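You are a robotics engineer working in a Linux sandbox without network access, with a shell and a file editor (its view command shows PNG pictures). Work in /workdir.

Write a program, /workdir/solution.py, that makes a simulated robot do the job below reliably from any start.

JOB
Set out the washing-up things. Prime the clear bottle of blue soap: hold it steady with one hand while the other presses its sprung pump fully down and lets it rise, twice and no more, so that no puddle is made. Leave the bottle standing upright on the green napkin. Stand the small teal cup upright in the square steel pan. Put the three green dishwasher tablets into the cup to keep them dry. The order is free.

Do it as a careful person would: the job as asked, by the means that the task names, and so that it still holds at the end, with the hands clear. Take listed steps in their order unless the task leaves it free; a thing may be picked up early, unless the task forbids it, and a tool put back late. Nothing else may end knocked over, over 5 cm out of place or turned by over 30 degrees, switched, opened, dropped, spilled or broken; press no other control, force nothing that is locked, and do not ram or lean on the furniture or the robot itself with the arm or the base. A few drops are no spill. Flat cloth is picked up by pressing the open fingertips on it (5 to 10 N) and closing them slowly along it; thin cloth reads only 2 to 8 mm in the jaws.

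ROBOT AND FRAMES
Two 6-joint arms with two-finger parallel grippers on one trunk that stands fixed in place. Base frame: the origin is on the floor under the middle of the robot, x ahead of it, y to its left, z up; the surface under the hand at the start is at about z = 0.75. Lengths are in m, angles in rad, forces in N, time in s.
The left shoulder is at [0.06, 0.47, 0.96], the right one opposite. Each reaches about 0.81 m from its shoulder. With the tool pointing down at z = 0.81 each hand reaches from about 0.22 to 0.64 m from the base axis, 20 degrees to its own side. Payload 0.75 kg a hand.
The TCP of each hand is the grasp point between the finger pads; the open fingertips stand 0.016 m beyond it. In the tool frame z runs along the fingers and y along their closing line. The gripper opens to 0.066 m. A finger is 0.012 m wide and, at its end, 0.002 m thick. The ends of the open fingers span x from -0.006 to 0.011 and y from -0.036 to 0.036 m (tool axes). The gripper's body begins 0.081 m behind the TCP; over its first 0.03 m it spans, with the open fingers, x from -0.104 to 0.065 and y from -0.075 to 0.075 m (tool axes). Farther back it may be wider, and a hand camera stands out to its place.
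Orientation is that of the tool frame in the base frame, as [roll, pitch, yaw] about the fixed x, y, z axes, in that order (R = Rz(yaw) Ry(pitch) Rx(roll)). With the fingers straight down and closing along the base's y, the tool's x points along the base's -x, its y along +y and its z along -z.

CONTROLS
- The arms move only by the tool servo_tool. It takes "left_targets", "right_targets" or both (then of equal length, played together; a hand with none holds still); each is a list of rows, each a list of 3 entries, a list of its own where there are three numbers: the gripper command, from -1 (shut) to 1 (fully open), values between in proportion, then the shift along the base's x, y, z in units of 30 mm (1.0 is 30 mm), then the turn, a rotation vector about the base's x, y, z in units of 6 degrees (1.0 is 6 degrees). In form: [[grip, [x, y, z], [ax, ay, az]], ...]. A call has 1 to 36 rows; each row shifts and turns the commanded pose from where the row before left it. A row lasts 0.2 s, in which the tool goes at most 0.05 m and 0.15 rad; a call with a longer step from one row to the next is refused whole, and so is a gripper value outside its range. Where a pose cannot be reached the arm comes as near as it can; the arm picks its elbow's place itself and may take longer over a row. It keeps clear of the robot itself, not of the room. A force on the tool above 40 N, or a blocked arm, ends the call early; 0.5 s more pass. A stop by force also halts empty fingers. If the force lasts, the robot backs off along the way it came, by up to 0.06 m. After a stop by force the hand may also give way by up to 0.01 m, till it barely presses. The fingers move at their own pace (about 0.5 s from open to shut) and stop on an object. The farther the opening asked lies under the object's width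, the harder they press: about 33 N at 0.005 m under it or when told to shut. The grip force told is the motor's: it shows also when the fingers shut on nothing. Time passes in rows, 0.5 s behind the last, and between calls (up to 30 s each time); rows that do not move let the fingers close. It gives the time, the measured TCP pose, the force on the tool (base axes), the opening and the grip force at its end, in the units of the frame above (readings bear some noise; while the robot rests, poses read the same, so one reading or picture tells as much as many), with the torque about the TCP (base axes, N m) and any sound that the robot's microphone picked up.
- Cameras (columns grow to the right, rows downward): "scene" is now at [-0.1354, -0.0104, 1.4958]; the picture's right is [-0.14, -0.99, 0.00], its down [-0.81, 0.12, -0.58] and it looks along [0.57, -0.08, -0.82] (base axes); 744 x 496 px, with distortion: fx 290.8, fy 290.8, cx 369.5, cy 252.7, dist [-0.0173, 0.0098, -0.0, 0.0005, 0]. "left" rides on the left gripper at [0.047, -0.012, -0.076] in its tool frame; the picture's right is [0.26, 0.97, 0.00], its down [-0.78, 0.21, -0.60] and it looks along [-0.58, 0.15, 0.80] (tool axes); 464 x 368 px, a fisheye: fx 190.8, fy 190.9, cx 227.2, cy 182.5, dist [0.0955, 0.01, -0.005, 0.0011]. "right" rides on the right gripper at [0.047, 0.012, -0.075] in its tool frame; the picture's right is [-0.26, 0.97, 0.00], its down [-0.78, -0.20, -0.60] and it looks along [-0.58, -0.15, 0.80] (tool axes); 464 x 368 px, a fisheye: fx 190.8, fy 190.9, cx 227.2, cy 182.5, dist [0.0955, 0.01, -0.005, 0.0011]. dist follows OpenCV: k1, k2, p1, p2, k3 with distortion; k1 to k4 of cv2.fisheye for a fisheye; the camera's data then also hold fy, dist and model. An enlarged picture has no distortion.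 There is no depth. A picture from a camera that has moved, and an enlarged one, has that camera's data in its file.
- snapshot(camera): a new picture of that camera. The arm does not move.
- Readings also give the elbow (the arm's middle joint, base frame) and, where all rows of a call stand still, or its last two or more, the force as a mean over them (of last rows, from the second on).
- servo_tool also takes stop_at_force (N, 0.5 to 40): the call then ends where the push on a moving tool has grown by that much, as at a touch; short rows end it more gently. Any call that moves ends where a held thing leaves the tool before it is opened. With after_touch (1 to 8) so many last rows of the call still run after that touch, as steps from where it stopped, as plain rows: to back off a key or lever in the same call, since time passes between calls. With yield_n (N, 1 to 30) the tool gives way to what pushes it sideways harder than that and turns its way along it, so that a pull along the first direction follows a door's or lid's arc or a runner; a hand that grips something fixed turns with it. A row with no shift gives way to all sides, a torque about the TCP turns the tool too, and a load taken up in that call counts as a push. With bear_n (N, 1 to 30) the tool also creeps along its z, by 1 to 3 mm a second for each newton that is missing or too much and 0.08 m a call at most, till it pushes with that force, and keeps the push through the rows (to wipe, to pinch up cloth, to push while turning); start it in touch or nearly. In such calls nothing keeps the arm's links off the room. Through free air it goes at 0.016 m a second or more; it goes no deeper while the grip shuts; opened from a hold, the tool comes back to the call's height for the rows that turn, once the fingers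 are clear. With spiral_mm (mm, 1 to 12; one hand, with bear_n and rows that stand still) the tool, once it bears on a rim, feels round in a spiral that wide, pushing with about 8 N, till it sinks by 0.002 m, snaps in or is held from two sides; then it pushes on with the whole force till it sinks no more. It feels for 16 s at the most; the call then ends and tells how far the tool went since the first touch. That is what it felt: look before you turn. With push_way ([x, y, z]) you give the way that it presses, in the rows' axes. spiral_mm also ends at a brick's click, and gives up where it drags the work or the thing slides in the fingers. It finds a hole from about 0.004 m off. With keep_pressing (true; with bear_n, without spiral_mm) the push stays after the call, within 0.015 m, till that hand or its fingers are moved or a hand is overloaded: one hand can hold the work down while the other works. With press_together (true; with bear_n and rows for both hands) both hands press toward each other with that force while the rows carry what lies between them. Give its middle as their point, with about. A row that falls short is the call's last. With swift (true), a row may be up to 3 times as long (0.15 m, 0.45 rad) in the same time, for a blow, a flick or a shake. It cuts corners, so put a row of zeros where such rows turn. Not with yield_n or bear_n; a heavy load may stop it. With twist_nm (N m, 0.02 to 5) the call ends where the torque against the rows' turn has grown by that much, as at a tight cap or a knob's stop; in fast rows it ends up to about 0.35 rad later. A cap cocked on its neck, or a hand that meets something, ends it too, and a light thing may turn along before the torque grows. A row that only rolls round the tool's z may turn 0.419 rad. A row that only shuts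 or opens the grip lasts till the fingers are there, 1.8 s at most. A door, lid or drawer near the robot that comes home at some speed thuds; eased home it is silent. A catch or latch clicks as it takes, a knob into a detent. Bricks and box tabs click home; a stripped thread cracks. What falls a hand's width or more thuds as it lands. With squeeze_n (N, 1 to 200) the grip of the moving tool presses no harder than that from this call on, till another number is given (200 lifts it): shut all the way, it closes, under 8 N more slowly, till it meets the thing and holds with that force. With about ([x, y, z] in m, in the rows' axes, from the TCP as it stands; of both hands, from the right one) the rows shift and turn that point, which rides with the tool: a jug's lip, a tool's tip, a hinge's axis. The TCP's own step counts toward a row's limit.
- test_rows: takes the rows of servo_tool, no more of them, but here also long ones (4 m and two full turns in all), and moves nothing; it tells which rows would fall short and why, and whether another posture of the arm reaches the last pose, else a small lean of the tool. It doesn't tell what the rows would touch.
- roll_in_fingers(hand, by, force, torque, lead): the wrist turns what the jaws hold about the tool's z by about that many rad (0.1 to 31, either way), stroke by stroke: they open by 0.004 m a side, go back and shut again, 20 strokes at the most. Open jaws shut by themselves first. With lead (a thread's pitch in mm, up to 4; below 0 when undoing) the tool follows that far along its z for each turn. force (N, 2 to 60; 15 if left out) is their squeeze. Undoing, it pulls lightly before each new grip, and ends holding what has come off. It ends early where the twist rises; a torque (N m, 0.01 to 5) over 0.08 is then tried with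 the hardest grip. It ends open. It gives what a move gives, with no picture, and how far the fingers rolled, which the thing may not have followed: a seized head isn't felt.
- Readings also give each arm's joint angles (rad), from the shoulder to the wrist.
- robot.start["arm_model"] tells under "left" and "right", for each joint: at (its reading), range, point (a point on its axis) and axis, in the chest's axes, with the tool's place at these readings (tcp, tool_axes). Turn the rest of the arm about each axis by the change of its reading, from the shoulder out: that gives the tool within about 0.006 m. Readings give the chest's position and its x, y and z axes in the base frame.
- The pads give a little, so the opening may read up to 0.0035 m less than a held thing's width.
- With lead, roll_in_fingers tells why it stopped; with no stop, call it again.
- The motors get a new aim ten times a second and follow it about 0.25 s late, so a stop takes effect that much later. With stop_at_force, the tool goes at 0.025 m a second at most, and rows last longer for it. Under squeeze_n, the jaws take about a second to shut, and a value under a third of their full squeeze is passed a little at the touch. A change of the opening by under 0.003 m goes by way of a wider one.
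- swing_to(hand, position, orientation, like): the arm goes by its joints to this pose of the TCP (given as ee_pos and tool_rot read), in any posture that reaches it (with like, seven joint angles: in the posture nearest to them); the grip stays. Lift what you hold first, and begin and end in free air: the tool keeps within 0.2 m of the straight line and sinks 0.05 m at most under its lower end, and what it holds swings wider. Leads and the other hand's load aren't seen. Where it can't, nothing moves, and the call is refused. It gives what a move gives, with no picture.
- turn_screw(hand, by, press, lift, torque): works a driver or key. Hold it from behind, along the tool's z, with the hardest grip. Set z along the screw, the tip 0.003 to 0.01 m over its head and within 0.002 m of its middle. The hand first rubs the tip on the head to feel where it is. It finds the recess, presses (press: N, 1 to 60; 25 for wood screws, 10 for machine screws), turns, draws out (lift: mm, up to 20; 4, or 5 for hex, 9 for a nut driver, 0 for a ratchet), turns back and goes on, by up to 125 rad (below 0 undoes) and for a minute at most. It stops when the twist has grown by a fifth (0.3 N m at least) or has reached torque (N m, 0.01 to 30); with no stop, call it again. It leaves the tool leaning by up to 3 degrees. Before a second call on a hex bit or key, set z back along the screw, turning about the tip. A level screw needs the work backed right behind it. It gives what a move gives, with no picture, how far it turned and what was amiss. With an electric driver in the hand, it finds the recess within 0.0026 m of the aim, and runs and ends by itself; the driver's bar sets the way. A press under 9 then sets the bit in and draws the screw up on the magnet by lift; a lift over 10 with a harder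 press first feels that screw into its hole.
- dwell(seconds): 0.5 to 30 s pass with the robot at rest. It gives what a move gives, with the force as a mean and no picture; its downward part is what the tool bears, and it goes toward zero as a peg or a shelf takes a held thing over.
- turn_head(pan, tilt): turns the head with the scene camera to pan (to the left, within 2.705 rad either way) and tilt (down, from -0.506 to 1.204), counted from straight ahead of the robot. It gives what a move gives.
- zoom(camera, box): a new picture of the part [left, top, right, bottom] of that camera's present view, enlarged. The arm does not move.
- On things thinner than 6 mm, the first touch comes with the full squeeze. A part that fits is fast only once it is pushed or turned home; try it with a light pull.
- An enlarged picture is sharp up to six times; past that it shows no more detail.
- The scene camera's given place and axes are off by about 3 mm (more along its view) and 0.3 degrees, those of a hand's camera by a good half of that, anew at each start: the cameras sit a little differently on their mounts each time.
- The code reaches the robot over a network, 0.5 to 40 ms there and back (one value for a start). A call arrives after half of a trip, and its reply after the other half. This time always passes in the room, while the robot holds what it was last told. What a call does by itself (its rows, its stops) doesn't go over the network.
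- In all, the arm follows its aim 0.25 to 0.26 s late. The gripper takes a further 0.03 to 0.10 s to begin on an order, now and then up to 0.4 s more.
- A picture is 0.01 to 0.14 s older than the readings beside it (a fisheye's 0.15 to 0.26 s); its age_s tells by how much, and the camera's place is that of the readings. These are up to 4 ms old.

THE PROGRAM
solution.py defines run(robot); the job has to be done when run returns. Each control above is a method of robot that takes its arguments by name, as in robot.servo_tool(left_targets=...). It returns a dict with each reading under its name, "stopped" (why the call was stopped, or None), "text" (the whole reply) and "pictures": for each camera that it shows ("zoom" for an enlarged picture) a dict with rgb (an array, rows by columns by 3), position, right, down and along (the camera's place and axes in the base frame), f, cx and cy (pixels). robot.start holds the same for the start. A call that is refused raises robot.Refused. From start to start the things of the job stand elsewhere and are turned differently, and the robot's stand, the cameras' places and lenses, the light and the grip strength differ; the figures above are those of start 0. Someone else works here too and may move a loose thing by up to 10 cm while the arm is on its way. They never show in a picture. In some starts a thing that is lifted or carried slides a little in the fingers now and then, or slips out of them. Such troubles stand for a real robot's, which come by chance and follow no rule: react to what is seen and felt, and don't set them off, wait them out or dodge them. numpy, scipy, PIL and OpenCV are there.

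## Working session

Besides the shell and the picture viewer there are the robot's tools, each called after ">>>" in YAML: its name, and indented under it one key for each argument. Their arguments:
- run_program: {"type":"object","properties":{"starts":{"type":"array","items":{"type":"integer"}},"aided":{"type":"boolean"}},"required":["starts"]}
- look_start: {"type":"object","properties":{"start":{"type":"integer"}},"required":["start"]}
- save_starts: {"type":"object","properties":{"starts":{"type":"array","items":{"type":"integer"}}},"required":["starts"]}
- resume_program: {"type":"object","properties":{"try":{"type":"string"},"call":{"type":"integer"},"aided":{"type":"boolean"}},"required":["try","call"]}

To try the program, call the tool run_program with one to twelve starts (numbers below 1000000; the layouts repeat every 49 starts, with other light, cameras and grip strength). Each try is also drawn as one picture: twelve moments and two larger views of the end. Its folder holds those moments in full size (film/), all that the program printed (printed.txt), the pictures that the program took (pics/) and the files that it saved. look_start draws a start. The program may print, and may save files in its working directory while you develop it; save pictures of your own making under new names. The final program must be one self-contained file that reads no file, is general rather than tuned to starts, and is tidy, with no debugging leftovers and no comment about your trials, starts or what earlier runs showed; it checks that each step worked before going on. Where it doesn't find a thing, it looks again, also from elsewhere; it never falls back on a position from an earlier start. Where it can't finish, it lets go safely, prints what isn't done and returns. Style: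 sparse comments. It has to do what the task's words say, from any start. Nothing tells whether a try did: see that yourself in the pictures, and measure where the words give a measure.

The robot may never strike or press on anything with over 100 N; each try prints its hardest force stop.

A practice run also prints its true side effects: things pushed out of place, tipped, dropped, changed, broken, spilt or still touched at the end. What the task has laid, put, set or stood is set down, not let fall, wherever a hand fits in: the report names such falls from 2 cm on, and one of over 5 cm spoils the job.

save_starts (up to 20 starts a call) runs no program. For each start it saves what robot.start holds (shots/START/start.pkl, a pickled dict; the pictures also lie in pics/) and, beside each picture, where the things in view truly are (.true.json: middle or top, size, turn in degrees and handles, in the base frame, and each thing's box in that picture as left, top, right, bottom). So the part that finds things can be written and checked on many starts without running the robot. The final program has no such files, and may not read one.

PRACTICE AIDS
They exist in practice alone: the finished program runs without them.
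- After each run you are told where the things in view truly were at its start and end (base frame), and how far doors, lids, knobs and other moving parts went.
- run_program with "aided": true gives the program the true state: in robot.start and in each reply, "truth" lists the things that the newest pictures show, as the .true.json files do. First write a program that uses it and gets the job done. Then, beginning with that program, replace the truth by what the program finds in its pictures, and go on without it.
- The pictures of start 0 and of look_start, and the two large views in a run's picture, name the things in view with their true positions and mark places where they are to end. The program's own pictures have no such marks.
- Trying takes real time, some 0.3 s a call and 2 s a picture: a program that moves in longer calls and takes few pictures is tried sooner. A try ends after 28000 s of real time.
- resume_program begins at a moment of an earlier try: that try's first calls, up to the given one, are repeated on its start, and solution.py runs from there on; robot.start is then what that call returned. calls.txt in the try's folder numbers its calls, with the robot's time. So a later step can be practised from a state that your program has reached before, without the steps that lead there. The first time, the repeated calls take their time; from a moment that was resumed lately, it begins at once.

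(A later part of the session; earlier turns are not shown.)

View /workdir/runs/115_start5083/film.png

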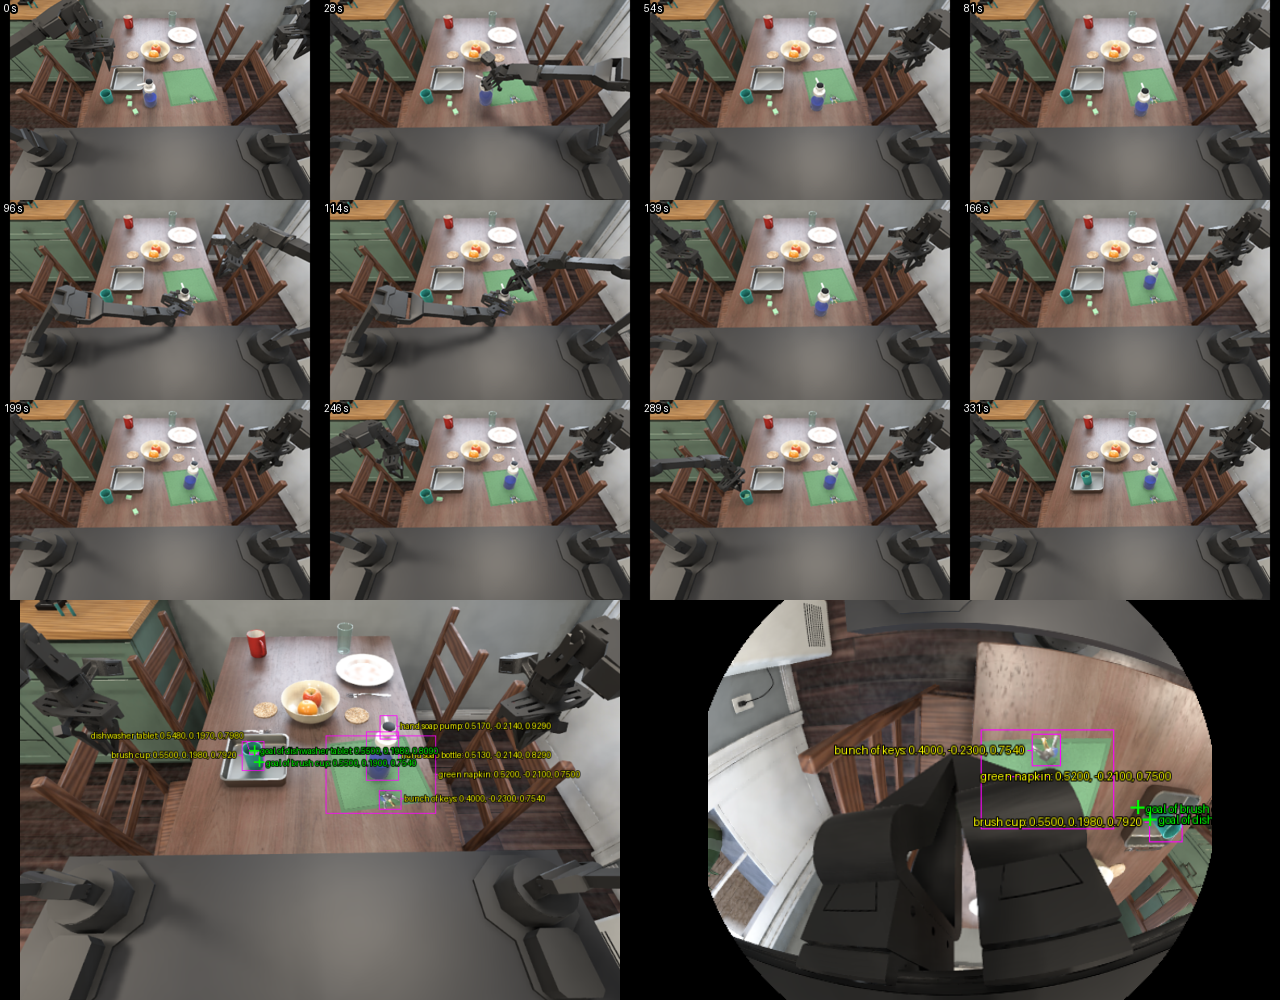

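```bash
cd /workdir && wc -l src/*.py && cat src/b_plan.py
```

```text
  578 src/a_core.py
  363 src/b_plan.py
  196 src/c_see.py
  438 src/d_job.py
 1575 total


# ---------------------------------------------------------------- planning

def block(low, high):
    axes = [np.linspace(a, b, int((b - a) / 0.02) + 2) for a, b in zip(low, high)]
    return np.stack(np.meshgrid(*axes), -1).reshape(-1, 3)


# Near full stretch the joints' friction reads as a large force, the more so under a load.
REACH, LOADED_REACH, EASY_REACH = 0.592, 0.575, 0.555
NAPKIN_GAP = 0.002
THINGS = ("bottle", "cup", "pan", "napkin")
HAND_BODY = np.vstack([block([-0.022, -0.075, -0.111], [0.022, 0.075, -0.081]),
                       block([-0.104, -0.025, -0.111], [-0.03, 0.025, -0.081]),
                       block([-0.125, -0.035, -0.2], [0.035, 0.035, -0.125]),
                       block([0.03, -0.027, -0.095], [0.065, 0.027, -0.06])])


@lru_cache(maxsize=None)
def fingers(width):
    return np.vstack([finger(width, sign, *np.arange(0, 0.09, 0.007)) for sign in (1, -1)])


def hand(p, R, width=OPEN):
    return np.vstack([fingers(round(width, 3)), HAND_BODY]) @ R.T + p


def forearm(side, p, R):
    q = inverse(side, p, R, 1)
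    back = -about(2, MIRROR[side] * q[0]) @ about(1, q[1] + q[2]) @ UP
    return p - HAND * R[:, 2] + np.outer(np.linspace(0, FOREARM, 11), back)


def posture(side, p, R, limit=REACH):
    """How hard a pose is to hold, and the easiest joint angles for it; None when out of reach."""
    reach, options = stretch(side, p, R), []
    for bend in (1, -1) if reach < limit else ():
        q = inverse(side, p, R, bend)
        margin = min(*(q - JOINT_LOW), *(JOINT_HIGH - q), abs(q[4]) - 0.25)
        if margin > 0.02:
            cramp = 3 * max(0, 0.5 - margin) + 30 * max(0, 0.12 - margin)
            options.append((max(0, reach - 0.53) / 0.02 + cramp + 0.05 * norm(q[3:]), q))
    return min(options, key=lambda option: option[0], default=None)


def outward(side, p):
    return bearing(p[:3] - SHOULDER[side])


def within_reach(side, p, R, limit=REACH):
    while stretch(side, p, R) > limit and norm((p - SHOULDER[side])[:2]) > 0.3:
        p = p - 0.001 * level(outward(side, p))
    return p, R


def post_gap(points, centre, radius, top):
    return np.maximum(np.hypot(*(points[:, :2] - centre[:2]).T) - radius, points[:, 2] - top)


def nozzle_gap(points, bottle, down=0.0):
    x, y, z = ((points - bottle[:3]) @ about(2, bottle[5])).T
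    return np.sqrt((x - np.clip(x, 0.02, 0.058)) ** 2 + y ** 2 + (z - np.clip(z, 0.038 - down, 0.038)) ** 2) - 0.0055


class Layout:
    """Poses of the things, None for one that is not in sight, and the attitudes of hands that have failed."""

    def __init__(self):
        self.bottle = self.cup = self.pan = self.napkin = None
        self.tablets, self.clutter, self.failures = [], [], []

    def clearance(self, points, skip=None):
        """The least distance from the points to the robot's own deck and to all things but one."""
        gaps = [np.maximum(points[:, 0] - 0.15, points[:, 2] - 0.835)]
        gaps += [post_gap(points, middle, radius, TABLE + 0.01) for middle, radius in self.clutter]
        if self.bottle is not None and self.bottle is not skip:
            gaps += [post_gap(points, self.bottle, BOTTLE_RADIUS, self.bottle[2] + BOTTLE_TOP),
                     post_gap(points, self.bottle, 0.021, self.bottle[2] + PUMP_TOP), nozzle_gap(points, self.bottle)]
        if self.cup is not None and self.cup is not skip:
            gaps.append(post_gap(points, self.cup, CUP_RADIUS, self.cup[2]))
        if self.pan is not None:
            inside = np.abs((points - self.pan[:3]) @ about(2, self.pan[5]))[:, :2].max(1)
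            gaps.append(np.maximum(np.abs(inside - PAN_HALF + 0.008) - 0.008, points[:, 2] - self.pan[2]))
        for tablet in self.tablets:
            if tablet is not skip:
                local = (points - tablet[:3]) @ about(2, tablet[5])
                gaps.append(np.maximum((np.abs(local[:, :2]) - tablet_size(tablet)[:2] / 2).max(1), local[:, 2]))
        return min(gap.min() for gap in gaps)

    def room(self, side, p, R, width, skip=None):
        """Clearance of a hand and its forearm; only the fingers may come near the table."""
        return min(self.clearance(hand(p, R, width), skip), self.clearance(forearm(side, p, R), skip) - 0.04,
                   (HAND_BODY @ R[2]).min() + p[2] - TABLE - 0.006)

    def passable(self, side, stops, width, skip):
        """Whether a hand can go straight from pose to pose, within its joints' ranges and clear of things."""
        start = posture(side, *stops[0])
        if start is None:
            return False
        q = start[1]
        for (p0, R0), (p1, R1) in zip(stops, stops[1:]):
            spin = turn_of(R1 @ R0.T)
            count = int(max(norm(p1 - p0) / 0.025, norm(spin) / 0.15)) + 1
            for t in np.arange(1, count + 1) / count:
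                p, R = p0 + t * (p1 - p0), turn(t * spin) @ R0
                q, before = inverse(side, p, R, np.sign(q[4])), q
                if (stretch(side, p, R) > 0.597 or np.abs(q - before).max() > 0.7 or abs(q[4]) < 0.2
                        or (q < JOINT_LOW).any() or (q > JOINT_HIGH).any()
                        or self.room(side, p, R, width, skip) < 0.002):
                    return False
        return True

    def in_pan(self, p):
        return self.pan is not None and inset(self.pan, PAN_HALF, p) > 0

    def on_napkin(self, p):
        return -np.inf if self.napkin is None else inset(self.napkin, NAPKIN_HALF, p)

    def space(self, p, skip):
        """How far round a place on the table nothing stands or lies."""
        return self.clearance(at_height(p, TABLE)[None], skip)

    def ready_to_prime(self):
        """The soap will land on bare napkin, while the bottle is off the cloth, which would ruck up under a push."""
        drip = self.bottle[:3] + SPOUT * level(self.bottle[5])
        return (min(self.on_napkin(drip), self.space(drip, self.bottle)) > 0.012
                and self.on_napkin(self.bottle) < 0.01 - BOTTLE_RADIUS)


def inset(square, half, p):
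    return half - np.abs((p[:3] - square[:3]) @ about(2, square[5]))[:2].max()


def grid(middle, half, step):
    steps = np.arange(-half, half + 1e-6, step)
    return [np.array([middle[0] + x, middle[1] + y, middle[2]]) for x, y in product(steps, steps)]


def from_above(*heights):
    return tuple(height * UP for height in heights)


class Grip(namedtuple("Grip", "side R offset width way reach", defaults=[REACH])):
    """In a thing's own axes: a hand's attitude, the place of its fingertips and the stages of its way there."""

    def pose(self, thing, shift=0.0):
        axes = frame(thing)
        return thing[:3] + axes @ (self.offset + shift - self.R @ TIP), axes @ self.R

    def stage(self, thing, shift):
        limit = np.clip(stretch(self.side, *self.pose(thing)), 0.56, 0.596)
        return within_reach(self.side, *self.pose(thing, shift), limit)

    def cost(self, layout, thing, margin, skip=None):
        """Strain and tightness of this grip, infinite if it cannot be had."""
        p, R = self.pose(thing)
        strain = posture(self.side, p, R, self.reach)
        room = layout.room(self.side, p, R, self.width, thing if skip is None else skip) if strain else -1
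        if room < margin:
            return np.inf
        failures = sum(side == self.side and norm(R - tried) < 0.5 for side, tried in layout.failures)
        return strain[0] + 100 * max(0, 0.02 - room) + failures

    def approachable(self, layout, thing):
        stops = [self.pose(thing)] + [self.stage(thing, shift) for shift in self.way[::-1]]
        return layout.passable(self.side, stops, self.width, thing)

    def nozzle_gap(self, shifts, width, down=0.0):
        return min(nozzle_gap(hand(*self.pose(np.zeros(6), shift), width), np.zeros(6), down).min() for shift in shifts)


def ranked(options):
    """The options whose first entry, the cost, is finite, cheapest first."""
    return sorted((option for option in options if np.isfinite(option[0])), key=lambda option: option[0])


def workable(layout, thing, options):
    return ((cost, grip) for cost, grip in ranked(options) if grip.approachable(layout, thing))


def holding_grips(layout, side):
    """The bottle is wider than the jaws, so the open fingers steady it by bearing on both sides of its shoulder."""
    bottle, options = layout.bottle, []
    for aside in range(-65, 66, 5):
        azimuth = outward(side, bottle) - bottle[5] + aside * DEG
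        back = -level(azimuth)
        way = (0.07 * back + 0.05 * UP, 0.02 * back + 0.025 * UP, 0.004 * back + 0.009 * UP)
        grip = Grip(side, tool(azimuth, 27 * DEG, np.pi), (BOTTLE_TOP + 0.006) * UP + 0.008 * back, 0.06, way)
        gap = grip.nozzle_gap((0.006 * back, -0.008 * back, *way[1:]), grip.width, STROKE)
        if gap > 0.004:
            cost = grip.cost(layout, bottle, 0.012) + abs(abs(aside) - 25) * DEG + 300 * max(0, 0.012 - gap)
            options.append((cost, grip))
    return workable(layout, bottle, options)


def pushing_grips(layout, side):
    """The shut fingertips on the middle of the pump."""
    bottle, options = layout.bottle, []
    for aside, pitch in product(range(-45, 46, 15), (35, 45, 55, 65)):
        R = tool(outward(side, bottle) - bottle[5] + aside * DEG, pitch * DEG)
        grip = Grip(side, R, (PUMP_TOP + 0.008) * UP, 0.0, from_above(0.065, 0.032, 0.013))
        if grip.nozzle_gap([0.0], 0.0) > 0.004:
            options.append((grip.cost(layout, bottle, 0.012) + (abs(aside) + 2 * abs(pitch - 55)) * DEG, grip))
    return workable(layout, bottle, options)


def plan_priming(layout):
    """The cost and the grips of the best pair of hands that keep apart."""
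    bottle, pairs = layout.bottle, [(np.inf, None, None)]
    for holder, presser in (("right", "left"), ("left", "right")):
        holds = [(cost, hold, cKDTree(hand(*hold.pose(bottle), hold.width)))
                 for cost, hold in holding_grips(layout, holder)]
        for push_cost, push in pushing_grips(layout, presser) if holds else ():
            points = hand(*push.pose(bottle, -0.01 * UP), 0.0)
            for cost, hold, body in holds:
                apart = body.query(points[points[:, 2] > bottle[2] + 0.065])[0].min()
                if apart > 0.028:
                    pairs.append((cost + push_cost + 100 * max(0, 0.05 - apart), hold, push))
    return min(pairs, key=lambda pair: pair[0])


def bottle_grips(layout, side, reach):
    """The fingers take the pump's head from two sides, their tips so low that they cannot work the pump."""
    bottle, options = layout.bottle, []
    for azimuth, pitch in product(np.radians(range(0, 360, 10)), np.radians(range(30, 151, 10))):
        height = BOTTLE_TOP + 0.005 + 0.005 * abs(np.cos(pitch))
        offset = height * UP + (0.033 - height) / np.tan(pitch) * level(azimuth)
        grip = Grip(side, tool(azimuth, pitch), offset, 0.06, from_above(0.085, 0.05, 0.025, 0.01), reach)
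        cost = grip.cost(layout, bottle, 0.012) + 1.5 * abs(pitch - 80 * DEG)
        if np.isfinite(cost):
            p, R = grip.pose(bottle)
            gap = min(grip.nozzle_gap([0.0], 0.038), grip.nozzle_gap([0.0], 0.05),
                      grip.nozzle_gap(from_above(0, 0.012, 0.024), grip.width))
            if gap > 0.004 and layout.clearance(HAND_BODY @ R.T + p) > 0.01:
                options.append((cost + 300 * max(0, 0.012 - gap), grip))
    return workable(layout, bottle, options)


def tablet_grips(layout, tablet, sides, quarters, off_middle=0.0):
    """Grips across a tablet's width (even quarters) or length, if need be a little askew or toward its near end."""
    options, size, tips = [], tablet_size(tablet), (-45, *range(-40, 41, 10), 45)
    for side, quarter, askew, tip, gap in product(sides, quarters, (0, 10, -10, 20, -20), tips, (0.018, 0.012)):
        R, depth = tool((90 * quarter + askew) * DEG, (90 + tip) * DEG), size[2] / 2 - 0.001
        width = size[1 - quarter % 2] + gap + 0.004 * bool(askew)
        offset = off_middle * np.sign(tip) * size * level(90 * quarter * DEG) - depth * UP
        grip = Grip(side, R, offset, width, from_above(*(depth + np.array([0.078, 0.038, 0.02, 0.006]))))
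        cost = grip.cost(layout, tablet, 0.001 if off_middle else 0.004)
        options.append((cost + 0.04 * abs(tip) + 0.15 * abs(askew) + (gap < 0.015), grip))
    return workable(layout, tablet, options)


def dropping_grips(layout, depth):
    """The left hand's fingertips, with a tablet between them, this deep in the cup."""
    way, options = from_above(*(depth + np.array([0.065, 0.04, 0.022, 0.004]))), []
    for angle, tip in product(range(0, 360, 20), (0, -10, -20)):
        grip = Grip("left", tool(angle * DEG, (90 + tip) * DEG), -depth * UP, TABLET[1], way)
        options.append((grip.cost(layout, layout.cup, 0.012) + 0.1 * abs(tip), grip))
    return workable(layout, layout.cup, options)


def cup_grips(layout):
    """One finger inside the cup and one outside, as deep as the tablets allow."""
    options = []
    for angle, tip, inner in product(range(0, 360, 20), (0, 10, -10, 20, -20, 30), (1, -1)):
        offset = inner * (CUP_RADIUS - 0.002) * level((angle + 90) * DEG) - 0.025 * UP
        R = tool(angle * DEG, (90 + tip) * DEG)
        grip = Grip("left", R, offset, 0.02, from_above(0.091, 0.056, 0.033), LOADED_REACH)
        options.append((grip.cost(layout, layout.cup, 0.01) + 0.075 * abs(tip), grip))
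    return workable(layout, layout.cup, options)


def room_round(layout, p):
    """How far round a point, at its height, there is nothing but the bottle."""
    for radius in np.arange(0.03, 0.065, 0.002):
        if layout.clearance(ring(radius, 0) + p, layout.bottle) < 0.001:
            return radius
    return 0.065


def bottle_way(layout, goal):
    """The bottle's shortest low way to the goal: how high to lift it, and a place to pass."""
    start, goal = at_height(layout.bottle, TABLE), at_height(goal, TABLE)
    sideways = level(bearing(goal - start) + np.pi / 2)
    vias = [start + share * (goal - start) + aside * sideways
            for aside in (0, 0.03, -0.03, 0.06, -0.06, 0.1, -0.1) for share in (0.5, 0.25, 0.0, -0.15)]
    for lift in (0.025, 0.04):
        low = (lift - 0.02) * UP
        need = min(BOTTLE_RADIUS + 0.02, room_round(layout, start + low) - 0.002)
        for via in vias:
            way = np.vstack([np.linspace(start, via, 12), np.linspace(via, goal, 20)])
            if all(room_round(layout, p + low) > need for p in way):
                return lift, [via]
    return CUP_HEIGHT + 0.02, vias[:1]


def priming_places(layout):
    """Poses for the bottle beside the napkin, in reach of both arms, with the nozzle over the cloth."""
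    places, trial = [], copy(layout)
    for quarter, along in product(range(4), np.arange(-0.125, 0.126, 0.025)):
        yaw = layout.napkin[5] + quarter * np.pi / 2
        p = layout.napkin[:3] - (NAPKIN_HALF + BOTTLE_RADIUS + NAPKIN_GAP) * level(yaw) + along * level(yaw + np.pi / 2)
        trial.bottle = pose(at_height(p, TABLE + COLLAR_Z), yaw)
        if norm((p - SHOULDER["left"])[:2]) < 0.78 and layout.space(p, layout.bottle) > BOTTLE_RADIUS + 0.015 \
                and layout.space(p + SPOUT * level(yaw), layout.bottle) > 0.025:
            places.append((0.5 * plan_priming(trial)[0] + 20 * max(0, abs(along) - 0.1), trial.bottle))
    return ranked(places)


def any_turn(places):
    return [(cost, pose(p, yaw)) for cost, p in places for yaw in np.radians(range(0, 360, 20))]


def napkin_places(layout):
    middle = at_height(layout.napkin, TABLE + COLLAR_Z)
    places = [(30 * norm(p - middle), p) for p in grid(middle, 0.06, 0.02)
              if layout.on_napkin(p) > 0.095 and layout.space(p, layout.bottle) > BOTTLE_RADIUS + 0.015]
    return any_turn(ranked(places)[:9])


def halfway_places(layout, thing, middle, radius):
    """Free places near a point, off the napkin if possible, for handing a thing on or taking a new grip."""
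    places = [(20 * norm(p - middle) + 3 * (layout.on_napkin(p) > 0.015 - radius), p) for p in grid(middle, 0.12, 0.03)
              if not layout.in_pan(p) and layout.space(p, thing) > radius]
    return any_turn(ranked(places)[:5])


def pan_places(layout):
    middle = at_height(layout.pan, TABLE + 0.004 + CUP_HEIGHT)
    return any_turn((25 * gap, middle - gap * level(outward("left", middle))) for gap in (0, 0.015, 0.03, 0.045))


Carry = namedtuple("Carry", "cost grip lift places")


def plan_carry(layout, thing, grips, goals, way):
    """The cheapest way to take the thing to one of the goals; way(goal) gives the lift and the places to pass."""
    options, ways = [], {}
    for (grip_cost, grip), (goal_cost, goal) in product(islice(grips, 120), goals):
        angle = wrap(goal[5] - thing[5])
        strain = posture(grip.side, *grip.pose(goal), grip.reach)
        if strain:
            options.append((grip_cost + goal_cost + strain[0] + 0.5 * abs(angle), grip, goal, angle))
    for cost, grip, goal, angle in ranked(options)[:300]:
        if np.isfinite(grip.cost(layout, goal, 0.006, thing)):
            if tuple(goal[:2]) not in ways:
                ways[tuple(goal[:2])] = way(goal)
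            lift, vias = ways[tuple(goal[:2])]
            places = [thing, *(pose(at_height(via, goal[2]), thing[5] + angle / 2) for via in vias), goal]
            stops = [grip.pose(thing)] + [grip.stage(place, lift * UP) for place in places]
            if layout.passable(grip.side, stops, grip.width, thing):
                return Carry(cost, grip, lift, places)
    return None


def plan_bottle(layout, goals, reach=EASY_REACH):
    carries = (plan_carry(layout, layout.bottle, bottle_grips(layout, side, reach), goals, partial(bottle_way, layout))
               for side in ("right", "left"))
    return min(filter(None, carries), key=lambda carry: carry.cost, default=None)


def over_the_pan(goal):
    return PAN_HEIGHT + 0.025, []
```

```bash
cd /workdir && cat src/d_job.py
```

```text
# ---------------------------------------------------------------- the job

Kind = namedtuple("Kind", "name shapes radius sigma widths")
BOTTLE = Kind("the bottle", [bottle_shape], 0.07, [0.01, 0.01, 0.01, 0.07, 0.07, 1e-4], (0.033, 0.046))
CUP = Kind("the cup", [cup_shape], 0.055, [0.01, 0.01, 0.01, 0.02, 0.02, 1e-4], (0.001, 0.012))
TAB = Kind("the tablet", [tablet_shape], 0.028, [0.01, 0.01, 0.01, 0.005, 0.005, 0.2], (0.012, 0.042))

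REST = {side: inverse(side, np.array([0.28, -0.4 * s, 1.1]), tool(0.3 * s, np.pi / 2), 1) for side, s in MIRROR.items()}
LOOKOUT = {side: inverse(side, np.array([0.4, -0.15 * s, 1.1]), tool(0.5 * s, 1.1), 1) for side, s in MIRROR.items()}
SHOULDER_JOINT = np.eye(6)[1]
SAG = 0.008
LEANS = sorted(product((0, 0.15, -0.15, 0.3, -0.3), (0, 0.12, -0.12, 0.24, -0.24)), key=norm)[:17]
DROP_DEPTHS = (0.017, 0.014, 0.008)
TABLET_RELAY = np.array([0.3, 0.06, TABLE + TABLET[2]])
BOTTLE_RELAY = np.array([0.36, -0.05, TABLE + COLLAR_Z])


def tablet_kind(tablet):
    size = tablet_size(tablet)
    boxes = [partial(box_shape, size, feature) for feature in ("green or white", "white")]
    return TAB._replace(shapes=TAB.shapes + boxes if size is TABLET else boxes)


class Job:
    def __init__(self, robot):
        self.rig = Rig(robot)
        self.arms = {"left": self.rig.left, "right": self.rig.right}
        self.layout = Layout()
        self.presses = self.stowed = 0
        self.engaged = {}
        self.tablet_grip = None
        self.not_set_down = set()
        self.tries_left = {self.bottle_step: 10, self.tablet_step: 14, self.bottle_relay: 6, self.cup_step: 5}

    # Moving and looking

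    def travel(self, arm, goal):
        """Swing to these joint angles, with the arm raised on the way if it would pass close to something."""
        def room(*stops):
            poses = [forward(arm.side, q) for a, b in zip(stops, stops[1:]) for q in np.linspace(a, b, 16)]
            return min(min(self.layout.room(arm.side, p, R, OPEN), p[2] - TABLE - 0.02) for p, R in poses)

        start = arm.q
        need = min(0.06, room(start, start), room(goal, goal)) - 0.006
        ways = [(start, start - first * SHOULDER_JOINT, goal - last * SHOULDER_JOINT, goal)
                for first, last in ((0, 0), (0, 0.25), (0.25, 0), (0.25, 0.25), (0, 0.5), (0.5, 0), (0.5, 0.5))]
        way = next((way for way in ways if room(*way) > need), ways[-1])
        for before, q in zip(way, way[1:]):
            if norm(q - before) > 0.1:
                arm.swing(q)

    def clear_hands(self):
        """Let go of whatever a step has left half done, all but a tablet in the air, and park the arms."""
        if self.tablet_grip and not self.holds(self.rig.left, TAB):
            self.tablet_grip = self.rig.left.load = None
        while self.engaged:
            side, (grip, thing) = self.engaged.popitem()
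            arm = self.arms[side]
            self.layout.failures.append((side, arm.R))
            if arm.load is None:
                arm.jaws(grip.width)
            arm.rise(0.01)
            arm.go(*within_reach(side, arm.p + frame(thing) @ grip.way[0], arm.R))
        for side, arm in self.arms.items():
            self.travel(arm, REST[side])

    def scene(self):
        return self.rig.enlarge("scene", self.rig.scene, WORK_AREA)

    def loose_tablets(self):
        return 3 - self.stowed - bool(self.tablet_grip)

    def missing(self):
        names = [f"the {name}" for name in THINGS if getattr(self.layout, name) is None]
        return names + ["a tablet"] * (len(self.layout.tablets) < self.loose_tablets())

    def survey(self):
        """Find the things with the scene camera, and what that misses with the hands' cameras."""
        before, view = self.layout, self.scene()
        self.layout = layout = read_layout(view, self.loose_tablets())
        layout.failures = before.failures
        layout.clutter += [(middle, radius) for middle, radius in before.clutter
                           if not view.shows(view.project(middle + ring(radius / 2, 0))).all()]
        self.stowed = min(self.stowed, 3 - len(layout.tablets))
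        for side in ("right", "left"):
            if self.missing():
                arm = self.arms[side]
                self.travel(arm, LOOKOUT[side])
                view = arm.look(np.array([0.45, arm.p[1] / 3, TABLE]), 0.33)
                complete(layout, view, self.loose_tablets())
                self.travel(arm, REST[side])

    def spot(self, arm, thing, kind, reach):
        view = arm.look(thing[:3], kind.radius + reach)
        for shape in kind.shapes:
            seen = locate(view, shape, thing[:6], kind.sigma, reach)
            if seen is not None:
                return seen
        raise Trouble(f"{kind.name} is not where it was")

    def check_place(self, thing, kind, tolerance):
        """A hand's camera cannot tell a small shift of the thing from the arm's own error; the scene camera can."""
        now = settle(self.scene(), kind.shapes[0], thing, 0.05)
        if now is not None and norm(now[:2] - thing[:2]) > tolerance:
            raise Trouble(f"{kind.name} has been moved")

    def approach(self, grip, thing):
        bend = np.sign(posture(grip.side, *grip.pose(thing))[1][4])
        self.travel(self.arms[grip.side], inverse(grip.side, *grip.stage(thing, grip.way[0] + 0.012 * UP), bend))
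        self.engaged[grip.side] = (grip, thing)

    def home_in(self, grip, thing, kind):
        """Come down to a grip in stages, each corrected by the hand's camera. Gives the thing as the arm reads it."""
        arm = self.arms[grip.side]
        self.approach(grip, thing)
        for i, shift in enumerate(grip.way):
            for _ in range(3):
                arm.go(*grip.stage(thing, shift), step=0.012)
                thing = self.spot(arm, thing, kind, 0.012 if i else 0.04)
                if norm((grip.stage(thing, shift)[0] - arm.p)[:2]) < 0.003 + 0.12 * norm(shift):
                    break
        arm.go(*grip.pose(thing), step=0.008)
        return thing

    def withdraw(self, grip, thing):
        for shift in grip.way[1::-1]:
            self.arms[grip.side].go(*grip.stage(thing, shift), step=0.015)
        del self.engaged[grip.side]

    # Carrying

    def holds(self, arm, kind):
        return kind.widths[0] < arm.width < kind.widths[1]

    def check_hold(self, arm, kind):
        if not self.holds(arm, kind):
            raise Trouble(f"{kind.name} is not in the fingers")

    def take(self, grip, thing, kind):
        arm = self.arms[grip.side]
        arm.jaws(grip.width)
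        seen = self.home_in(grip, thing, kind)
        arm.jaws(0.0)
        self.check_hold(arm, kind)
        self.not_set_down.add(kind.name)
        return seen

    def hover(self, grip, place, lift, kind):
        arm = self.arms[grip.side]
        arm.go(*grip.stage(place, lift * UP), step=0.015, within=0.005)
        self.check_hold(arm, kind)

    def slip(self, grip):
        """How far the fingertips are off their place on the bottle, in its axes; nan if the camera does not find it."""
        arm = self.arms[grip.side]
        tip, axes = arm.p + arm.R @ TIP, arm.R @ grip.R.T
        view = arm.look(tip - 0.025 * UP, 0.09)
        for swing, sway in LEANS:
            leaning = turn(swing * arm.R[:, 1] + sway * np.cross(arm.R[:, 1], UP)) @ axes
            yaw = bearing(leaning[:, 0])
            held = np.array([*(tip - leaning @ grip.offset), *turn_of(leaning @ about(2, -yaw))[:2], yaw])
            seen = locate(view, bottle_shape, held, BOTTLE.sigma, 0.03)
            if seen is not None:
                return (tip - seen[:3]) @ frame(seen) - grip.offset
        return np.full(3, np.nan)

    def lower(self, grip, place, kind):
        """Bring a thing down to its place. If it slips out first, the fingers go no lower."""
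        arm = self.arms[grip.side]
        slip = self.slip(grip)[2] if kind is BOTTLE else np.nan
        if np.isfinite(slip):  # by the measured height, as a push could work the pump or ruck the napkin
            p, R = grip.pose(place, (slip + SAG) * UP)
            if arm.p[2] > p[2] + 0.006:
                arm.move(p + 0.006 * UP, R, step=0.01)
            arm.sink(p[2])
        elif not arm.empty:
            arm.move(*grip.pose(place, 0.008 * UP), step=0.01)
            if not arm.empty:
                arm.press(2, 2.6)

    def unhook(self, grip):
        """The bottle's head can stay caught on one open finger: go that way and down until it stands free."""
        arm = self.arms[grip.side]
        for _ in range(8):
            slip = self.slip(grip)
            aside = slip @ grip.R[:, 1]
            if not abs(aside) > 0.006:
                return
            arm.move(arm.p - aside * arm.R[:, 1] - np.clip(slip[2] + 0.003, -0.002, 0.003) * UP, step=0.006)

    def free_bottle(self, grip, place):
        """Let go and rise; the jaws then feel whether the bottle has come along. Gives its place."""
        arm = self.arms[grip.side]
        for _ in range(5):
            arm.jaws(OPEN)
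            self.unhook(grip)
            place = place + pose(at_height(arm.p - grip.pose(place)[0], 0))
            arm.go(*grip.stage(place, grip.way[1]), step=0.015, within=0.008)
            if arm.jaws(0.0) < 0.01:
                return place
            self.lower(grip, place, BOTTLE)
        raise Trouble("the bottle stays in the fingers")

    def set_down(self, grip, place, kind):
        arm = self.arms[grip.side]
        self.lower(grip, place, kind)
        if not arm.empty:
            self.not_set_down.discard(kind.name)
        if kind is BOTTLE:
            place = self.free_bottle(grip, place)
        else:
            arm.jaws(grip.width)
            arm.rise(0.008)
        self.withdraw(grip, place)

    def carry(self, plan, kind, review=None):
        """Take a thing along its places; review may choose another goal from above the planned one."""
        grip, start, goal = plan.grip, plan.places[0], plan.places[-1]
        error = self.take(grip, start, kind) - start
        if kind in (BOTTLE, CUP) and norm(error[:2]) > 0.015:
            self.check_place(start, kind, 0.015)
        try:
            for place in plan.places:
                self.hover(grip, place + error, plan.lift, kind)
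                if kind is BOTTLE and self.slip(grip)[2] > 0.008 and self.layout.space(place, start) > BOTTLE_RADIUS:
                    goal = place  # to be taken anew from here
                    break
            if review and (other := review(grip, goal)) is not None:
                goal = other
                self.hover(grip, goal + error, plan.lift, kind)
        except Trouble:
            arm = self.arms[grip.side]
            if not arm.empty:  # however badly it is held, put it back
                arm.move(*grip.stage(start + error, plan.lift * UP), step=0.015)
                self.set_down(grip, start + error, kind)
            raise
        self.set_down(grip, goal + error, kind)

    def follow_pan(self, grip, goal):
        layout, pan = self.layout, find_pan(self.scene())
        if pan is None or norm(pan[:2] - layout.pan[:2]) < 0.01:
            return None
        layout.pan = pan
        options = ranked((cost + grip.cost(layout, place, 0.01, layout.cup), place)
                         for cost, place in pan_places(layout) if abs(wrap(place[5] - goal[5])) < 0.8)
        if not options:
            raise Trouble("the pan has been moved")
        return options[0][1]

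    # Priming

    def pump(self, holder, bottle):
        """The bottle's pose as the holding hand sees it, with the depth of the pump as a seventh number."""
        view = holder.look(bottle[:3], 0.08)
        sigma = [0.005, 0.005, 0.005, 0.03, 0.03, 1e-4, 0.01]
        fits = [fit(view, bottle_shape, [*bottle[:6], down], sigma, (14, 8, 4, 2)) for down in (0, STROKE / 2, STROKE)]
        seen, quality = max(fits, key=lambda result: result[1])
        if quality < 0.5:
            raise Trouble("the pump is not in sight")
        return seen

    def steady(self, hold):
        """Bear on the bottle; see that both fingertips are on its shoulder and that it has kept its place."""
        holder = self.arms[hold.side]
        holder.jaws(hold.width)
        bottle = self.home_in(hold, self.layout.bottle, BOTTLE)
        holder.press(10, keep_pressing=True)
        bottle = self.pump(holder, bottle)
        for side in (-0.5, 0.5):
            x, y, z = (holder.p + holder.R @ (TIP + [0, side * holder.width, 0]) - bottle[:3]) @ frame(bottle)
            if np.hypot(x, y) > BOTTLE_RADIUS or abs(z - hold.offset[2]) > 0.003:
                raise Trouble("the bottle is not held")
        self.check_place(self.layout.bottle, BOTTLE, 0.007)
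        return bottle

    def prime(self, hold, push):
        holder, presser = self.arms[hold.side], self.arms[push.side]
        presser.jaws(0.0)
        held = self.steady(hold)
        top = held[6]
        bottle = self.home_in(push, self.layout.bottle, BOTTLE)
        while True:
            self.presses += 1
            for force in (17, 22, 27):
                presser.press(force, keep_pressing=True)
                held = self.pump(holder, held)
                if held[6] - top > STROKE - 0.001:
                    break
            if held[6] - top < 0.7 * STROKE:
                self.presses -= 1
                raise Trouble("the pump did not go down")
            presser.rise(STROKE + 0.015)
            held = self.pump(holder, held)
            if held[6] - top > 0.003:
                raise Trouble("the pump did not rise")
            if self.presses == 2:
                break
            bottle = self.spot(presser, bottle, BOTTLE, 0.012)
            presser.go(*push.pose(bottle), step=0.008)
        self.withdraw(push, bottle)
        self.travel(presser, REST[push.side])
        holder.rise(0.01)
        self.withdraw(hold, held)

    # Tablets

    def fetch(self, grip, tablet, drop):
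        seen = self.take(grip, tablet, tablet_kind(tablet))
        self.layout.tablets = [other for other in self.layout.tablets if other is not tablet]
        p, R = grip.pose(tablet)
        self.tablet_grip, self.rig.left.load = grip, (box_shape(tablet_size(tablet), None, tablet)[0].points - p) @ R
        self.hover(grip, seen, 0.06, TAB)
        self.deliver(drop)

    def deliver(self, drop):
        """Release the tablet inside the cup; the jaws open only a little, as wider ones would wedge there."""
        arm = self.rig.left
        cup = self.home_in(drop, self.layout.cup, CUP)
        self.check_hold(arm, TAB)
        for _ in range(3):
            arm.jaws(arm.width + 0.0055)
            arm.jaws(0.006)
            if not self.holds(arm, TAB):
                break
            arm.rise(0.006)
        else:
            raise Trouble("the tablet stays in the fingers")
        self.tablet_grip = arm.load = None
        self.stowed += 1
        self.withdraw(drop, cup)

    def lay_down(self):
        grip, layout = self.tablet_grip, self.layout
        options = ranked((cost + grip.cost(layout, place, 0.01), place)
                         for cost, place in halfway_places(layout, None, TABLET_RELAY, 0.05))
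        if not options:
            raise Trouble("there is no room for the tablet")
        place = options[0][1]
        self.approach(grip, place)
        self.set_down(grip, place + pose(0.012 * UP), TAB)
        self.tablet_grip = self.rig.left.load = None

    # Choosing the next step; a thing that has slipped out is taken up anew, even if it fell on its place

    def bottle_to_do(self):
        layout = self.layout
        if layout.bottle is None or layout.napkin is None:
            return False
        return self.presses < 2 or layout.on_napkin(layout.bottle) < 0.075 or BOTTLE.name in self.not_set_down

    def bottle_step(self):
        layout = self.layout
        if not self.bottle_to_do():
            return None
        if self.presses < 2 and layout.ready_to_prime():
            _, hold, push = plan_priming(layout)
            if hold:
                return partial(self.prime, hold, push)
        plan = plan_bottle(layout, priming_places(layout) if self.presses < 2 else napkin_places(layout))
        return plan and partial(self.carry, plan, BOTTLE)

    def bottle_relay(self):
        """Where one grip cannot bring the bottle to its place, it first goes where it is easier to take."""
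        layout = self.layout
        if not self.bottle_to_do() or not self.tries_left[self.bottle_step]:
            return None
        places = [(cost, place) for cost, place in halfway_places(layout, layout.bottle, BOTTLE_RELAY, 0.06)
                  if norm(place[:2] - layout.bottle[:2]) > 0.025]
        plan = plan_bottle(layout, places) or plan_bottle(layout, places, LOADED_REACH)
        return plan and partial(self.carry, plan, BOTTLE)

    def tablet_step(self):
        layout, drop = self.layout, None
        if layout.cup is not None:
            _, drop = next(dropping_grips(layout, DROP_DEPTHS[min(self.stowed, 2)]), (None, None))
        if not drop:
            return None
        if self.tablet_grip:
            return partial(self.deliver, drop)
        options = ranked((cost, grip, tablet) for tablet in layout.tablets
                         for cost, grip in islice(tablet_grips(layout, tablet, ["left"], (0, 2)), 1))
        if options:
            return partial(self.fetch, *options[0][1:], drop)
        for off_middle, tablet in product((0.0, 0.22), layout.tablets):
            places = halfway_places(layout, tablet, at_height(TABLET_RELAY, tablet[2]), 0.05)
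            grips = tablet_grips(layout, tablet, self.arms, range(4), off_middle)
            plan = plan_carry(layout, tablet, grips, places, over_the_pan)
            if plan:
                return partial(self.carry, plan, tablet_kind(tablet))
        return None

    def cup_step(self):
        layout, cup = self.layout, self.layout.cup
        if cup is None or layout.pan is None or (layout.in_pan(cup) and CUP.name not in self.not_set_down):
            return None
        plan = plan_carry(layout, cup, cup_grips(layout), pan_places(layout), over_the_pan)
        return plan and partial(self.carry, plan, CUP, self.follow_pan)

    def next_step(self):
        for choose in [self.tablet_step] if self.tablet_grip else self.tries_left:
            step = self.tries_left[choose] and choose()
            if step:
                self.tries_left[choose] -= 1
                return step
        return self.tablet_grip and self.lay_down

    def undone(self):
        layout = self.layout
        stands = layout.bottle is not None and layout.on_napkin(layout.bottle) > 0.05
        checks = {f"the pump was pressed {self.presses} of 2 times": self.presses == 2,
                  "the bottle does not stand on the napkin": stands,
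                  f"{self.stowed} of 3 tablets are in the cup": self.stowed == 3,
                  "the cup does not stand in the pan": layout.cup is not None and layout.in_pan(layout.cup)}
        lost = [f"{name} was not found" for name in self.missing()]
        return [text for text, done in checks.items() if not done] + lost

    def run(self):
        for attempt in range(50):
            try:
                self.clear_hands()
                if attempt == 0:
                    for arm in self.arms.values():
                        arm.find_mount()
                self.survey()
                step = self.next_step()
                if not step:
                    break
                step()
            except Trouble as trouble:
                print(f"Looking again: {trouble}.")
        undone = self.undone()
        print("Not done: " + "; ".join(undone) + "." if undone else "Done.")


def run(robot):
    Job(robot).run()
```

```bash
cd /workdir && ls runs/116_start5084 runs/116_start5084/pics; cat runs/116_start5084/printed.txt; cat dev/plan_test.py; cat dev/build.sh
```

```text
runs/116_start5084:
calls.txt
film
film.png
pics
printed.txt
solution.py

runs/116_start5084/pics:
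000_left.json
000_left.png
000_right.json
000_right.png
000_scene.json
000_scene.png
003_zoom.json
003_zoom.png
004_zoom.json
004_zoom.png
005_zoom.json
005_zoom.png
010_zoom.json
010_zoom.png
012_zoom.json
012_zoom.png
015_zoom.json
015_zoom.png
017_zoom.json
017_zoom.png
024_zoom.json
024_zoom.png
030_zoom.json
030_zoom.png
033_zoom.json
033_zoom.png
035_zoom.json
035_zoom.png
037_zoom.json
037_zoom.png
040_zoom.json
040_zoom.png
042_zoom.json
042_zoom.png
044_zoom.json
044_zoom.png
055_zoom.json
055_zoom.png
057_zoom.json
057_zoom.png
059_zoom.json
059_zoom.png
061_zoom.json
061_zoom.png
063_zoom.json
063_zoom.png
072_zoom.json
072_zoom.png
078_zoom.json
078_zoom.png
081_zoom.json
081_zoom.png
083_zoom.json
083_zoom.png
085_zoom.json
085_zoom.png
087_zoom.json
087_zoom.png
098_zoom.json
098_zoom.png
100_zoom.json
100_zoom.png
102_zoom.json
102_zoom.png
104_zoom.json
104_zoom.png
107_zoom.json
107_zoom.png
115_zoom.json
115_zoom.png
121_zoom.json
121_zoom.png
124_zoom.json
124_zoom.png
126_zoom.json
126_zoom.png
128_zoom.json
128_zoom.png
138_zoom.json
138_zoom.png
140_zoom.json
140_zoom.png
142_zoom.json
142_zoom.png
144_zoom.json
144_zoom.png
147_zoom.json
147_zoom.png
154_zoom.json
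154_zoom.png
160_zoom.json
160_zoom.png
162_zoom.json
162_zoom.png
164_zoom.json
164_zoom.png
171_zoom.json
171_zoom.png
185_zoom.json
185_zoom.png
Looking again: the tablet is not where it was.
Not done: the pump was pressed 0 of 2 times; the bottle does not stand on the napkin.
import json,glob,time,sys
exec(open('/workdir/src/a_core.py').read()+open('/workdir/src/b_plan.py').read())
np.set_printoptions(precision=2, suppress=True, linewidth=200)
def from_truth(items):
    L=Layout()
    for t in items:
        n=t['name']
        if n=='hand soap bottle': L.bottle=pose(at_height(t['centre'],TABLE+COLLAR_Z),t['yaw']*DEG-np.pi/2)
        if n=='brush cup': L.cup=pose(at_height(t['centre'],t['foot_top_z'][1]))
        if n=='cake pan': L.pan=pose(at_height(t['centre'],TABLE+PAN_HEIGHT),t['yaw']*DEG)
        if n=='green napkin': L.napkin=pose(at_height(t['centre'],TABLE),bearing(np.subtract(t['corners'][1],t['corners'][0])))
        if n=='bunch of keys': L.clutter=[(at_height(np.add(t['centre'],[0,-0.009,0]),TABLE),0.041)]
        if n=='dishwasher tablet' and all(norm(k[:2]-t['centre'][:2])>0.005 for k in L.tablets): L.tablets.append(pose(at_height(t['centre'],t['foot_top_z'][1]),t['yaw']*DEG))
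    return L
def layout(s):
    items=[]
    for f in glob.glob(f'/workdir/shots/{s}/pics/*.true.json'):
        d=json.load(open(f)); items+=d if isinstance(d,list) else d.get('things',d)
    L=from_truth(items)
    if L.pan is None: L.pan=pose(at_height(L.napkin[:3]+[0.03,0.4,0],0.795))
    if L.cup is None: L.cup=pose(at_height(L.napkin[:3]+[-0.12,0.51,0],0.825))
    return L
def desc(g,p):
    z=g.R[:,2]; return f"{g.side[0]} d{wrap(bearing(z)-outward(g.side,p[:3]))/DEG:4.0f} p{np.degrees(np.arcsin(-z[2])):3.0f}"
if __name__: pass
cd /workdir
case $1 in
trace) cat src/a_core.py src/b_plan.py src/c_see.py src/d_job.py dev/dbg.py dev/trace.py > solution.py;;
final) cat src/a_core.py src/b_plan.py src/c_see.py src/d_job.py > solution.py;;
esac
python -c "import ast; ast.parse(open('solution.py').read())"
```

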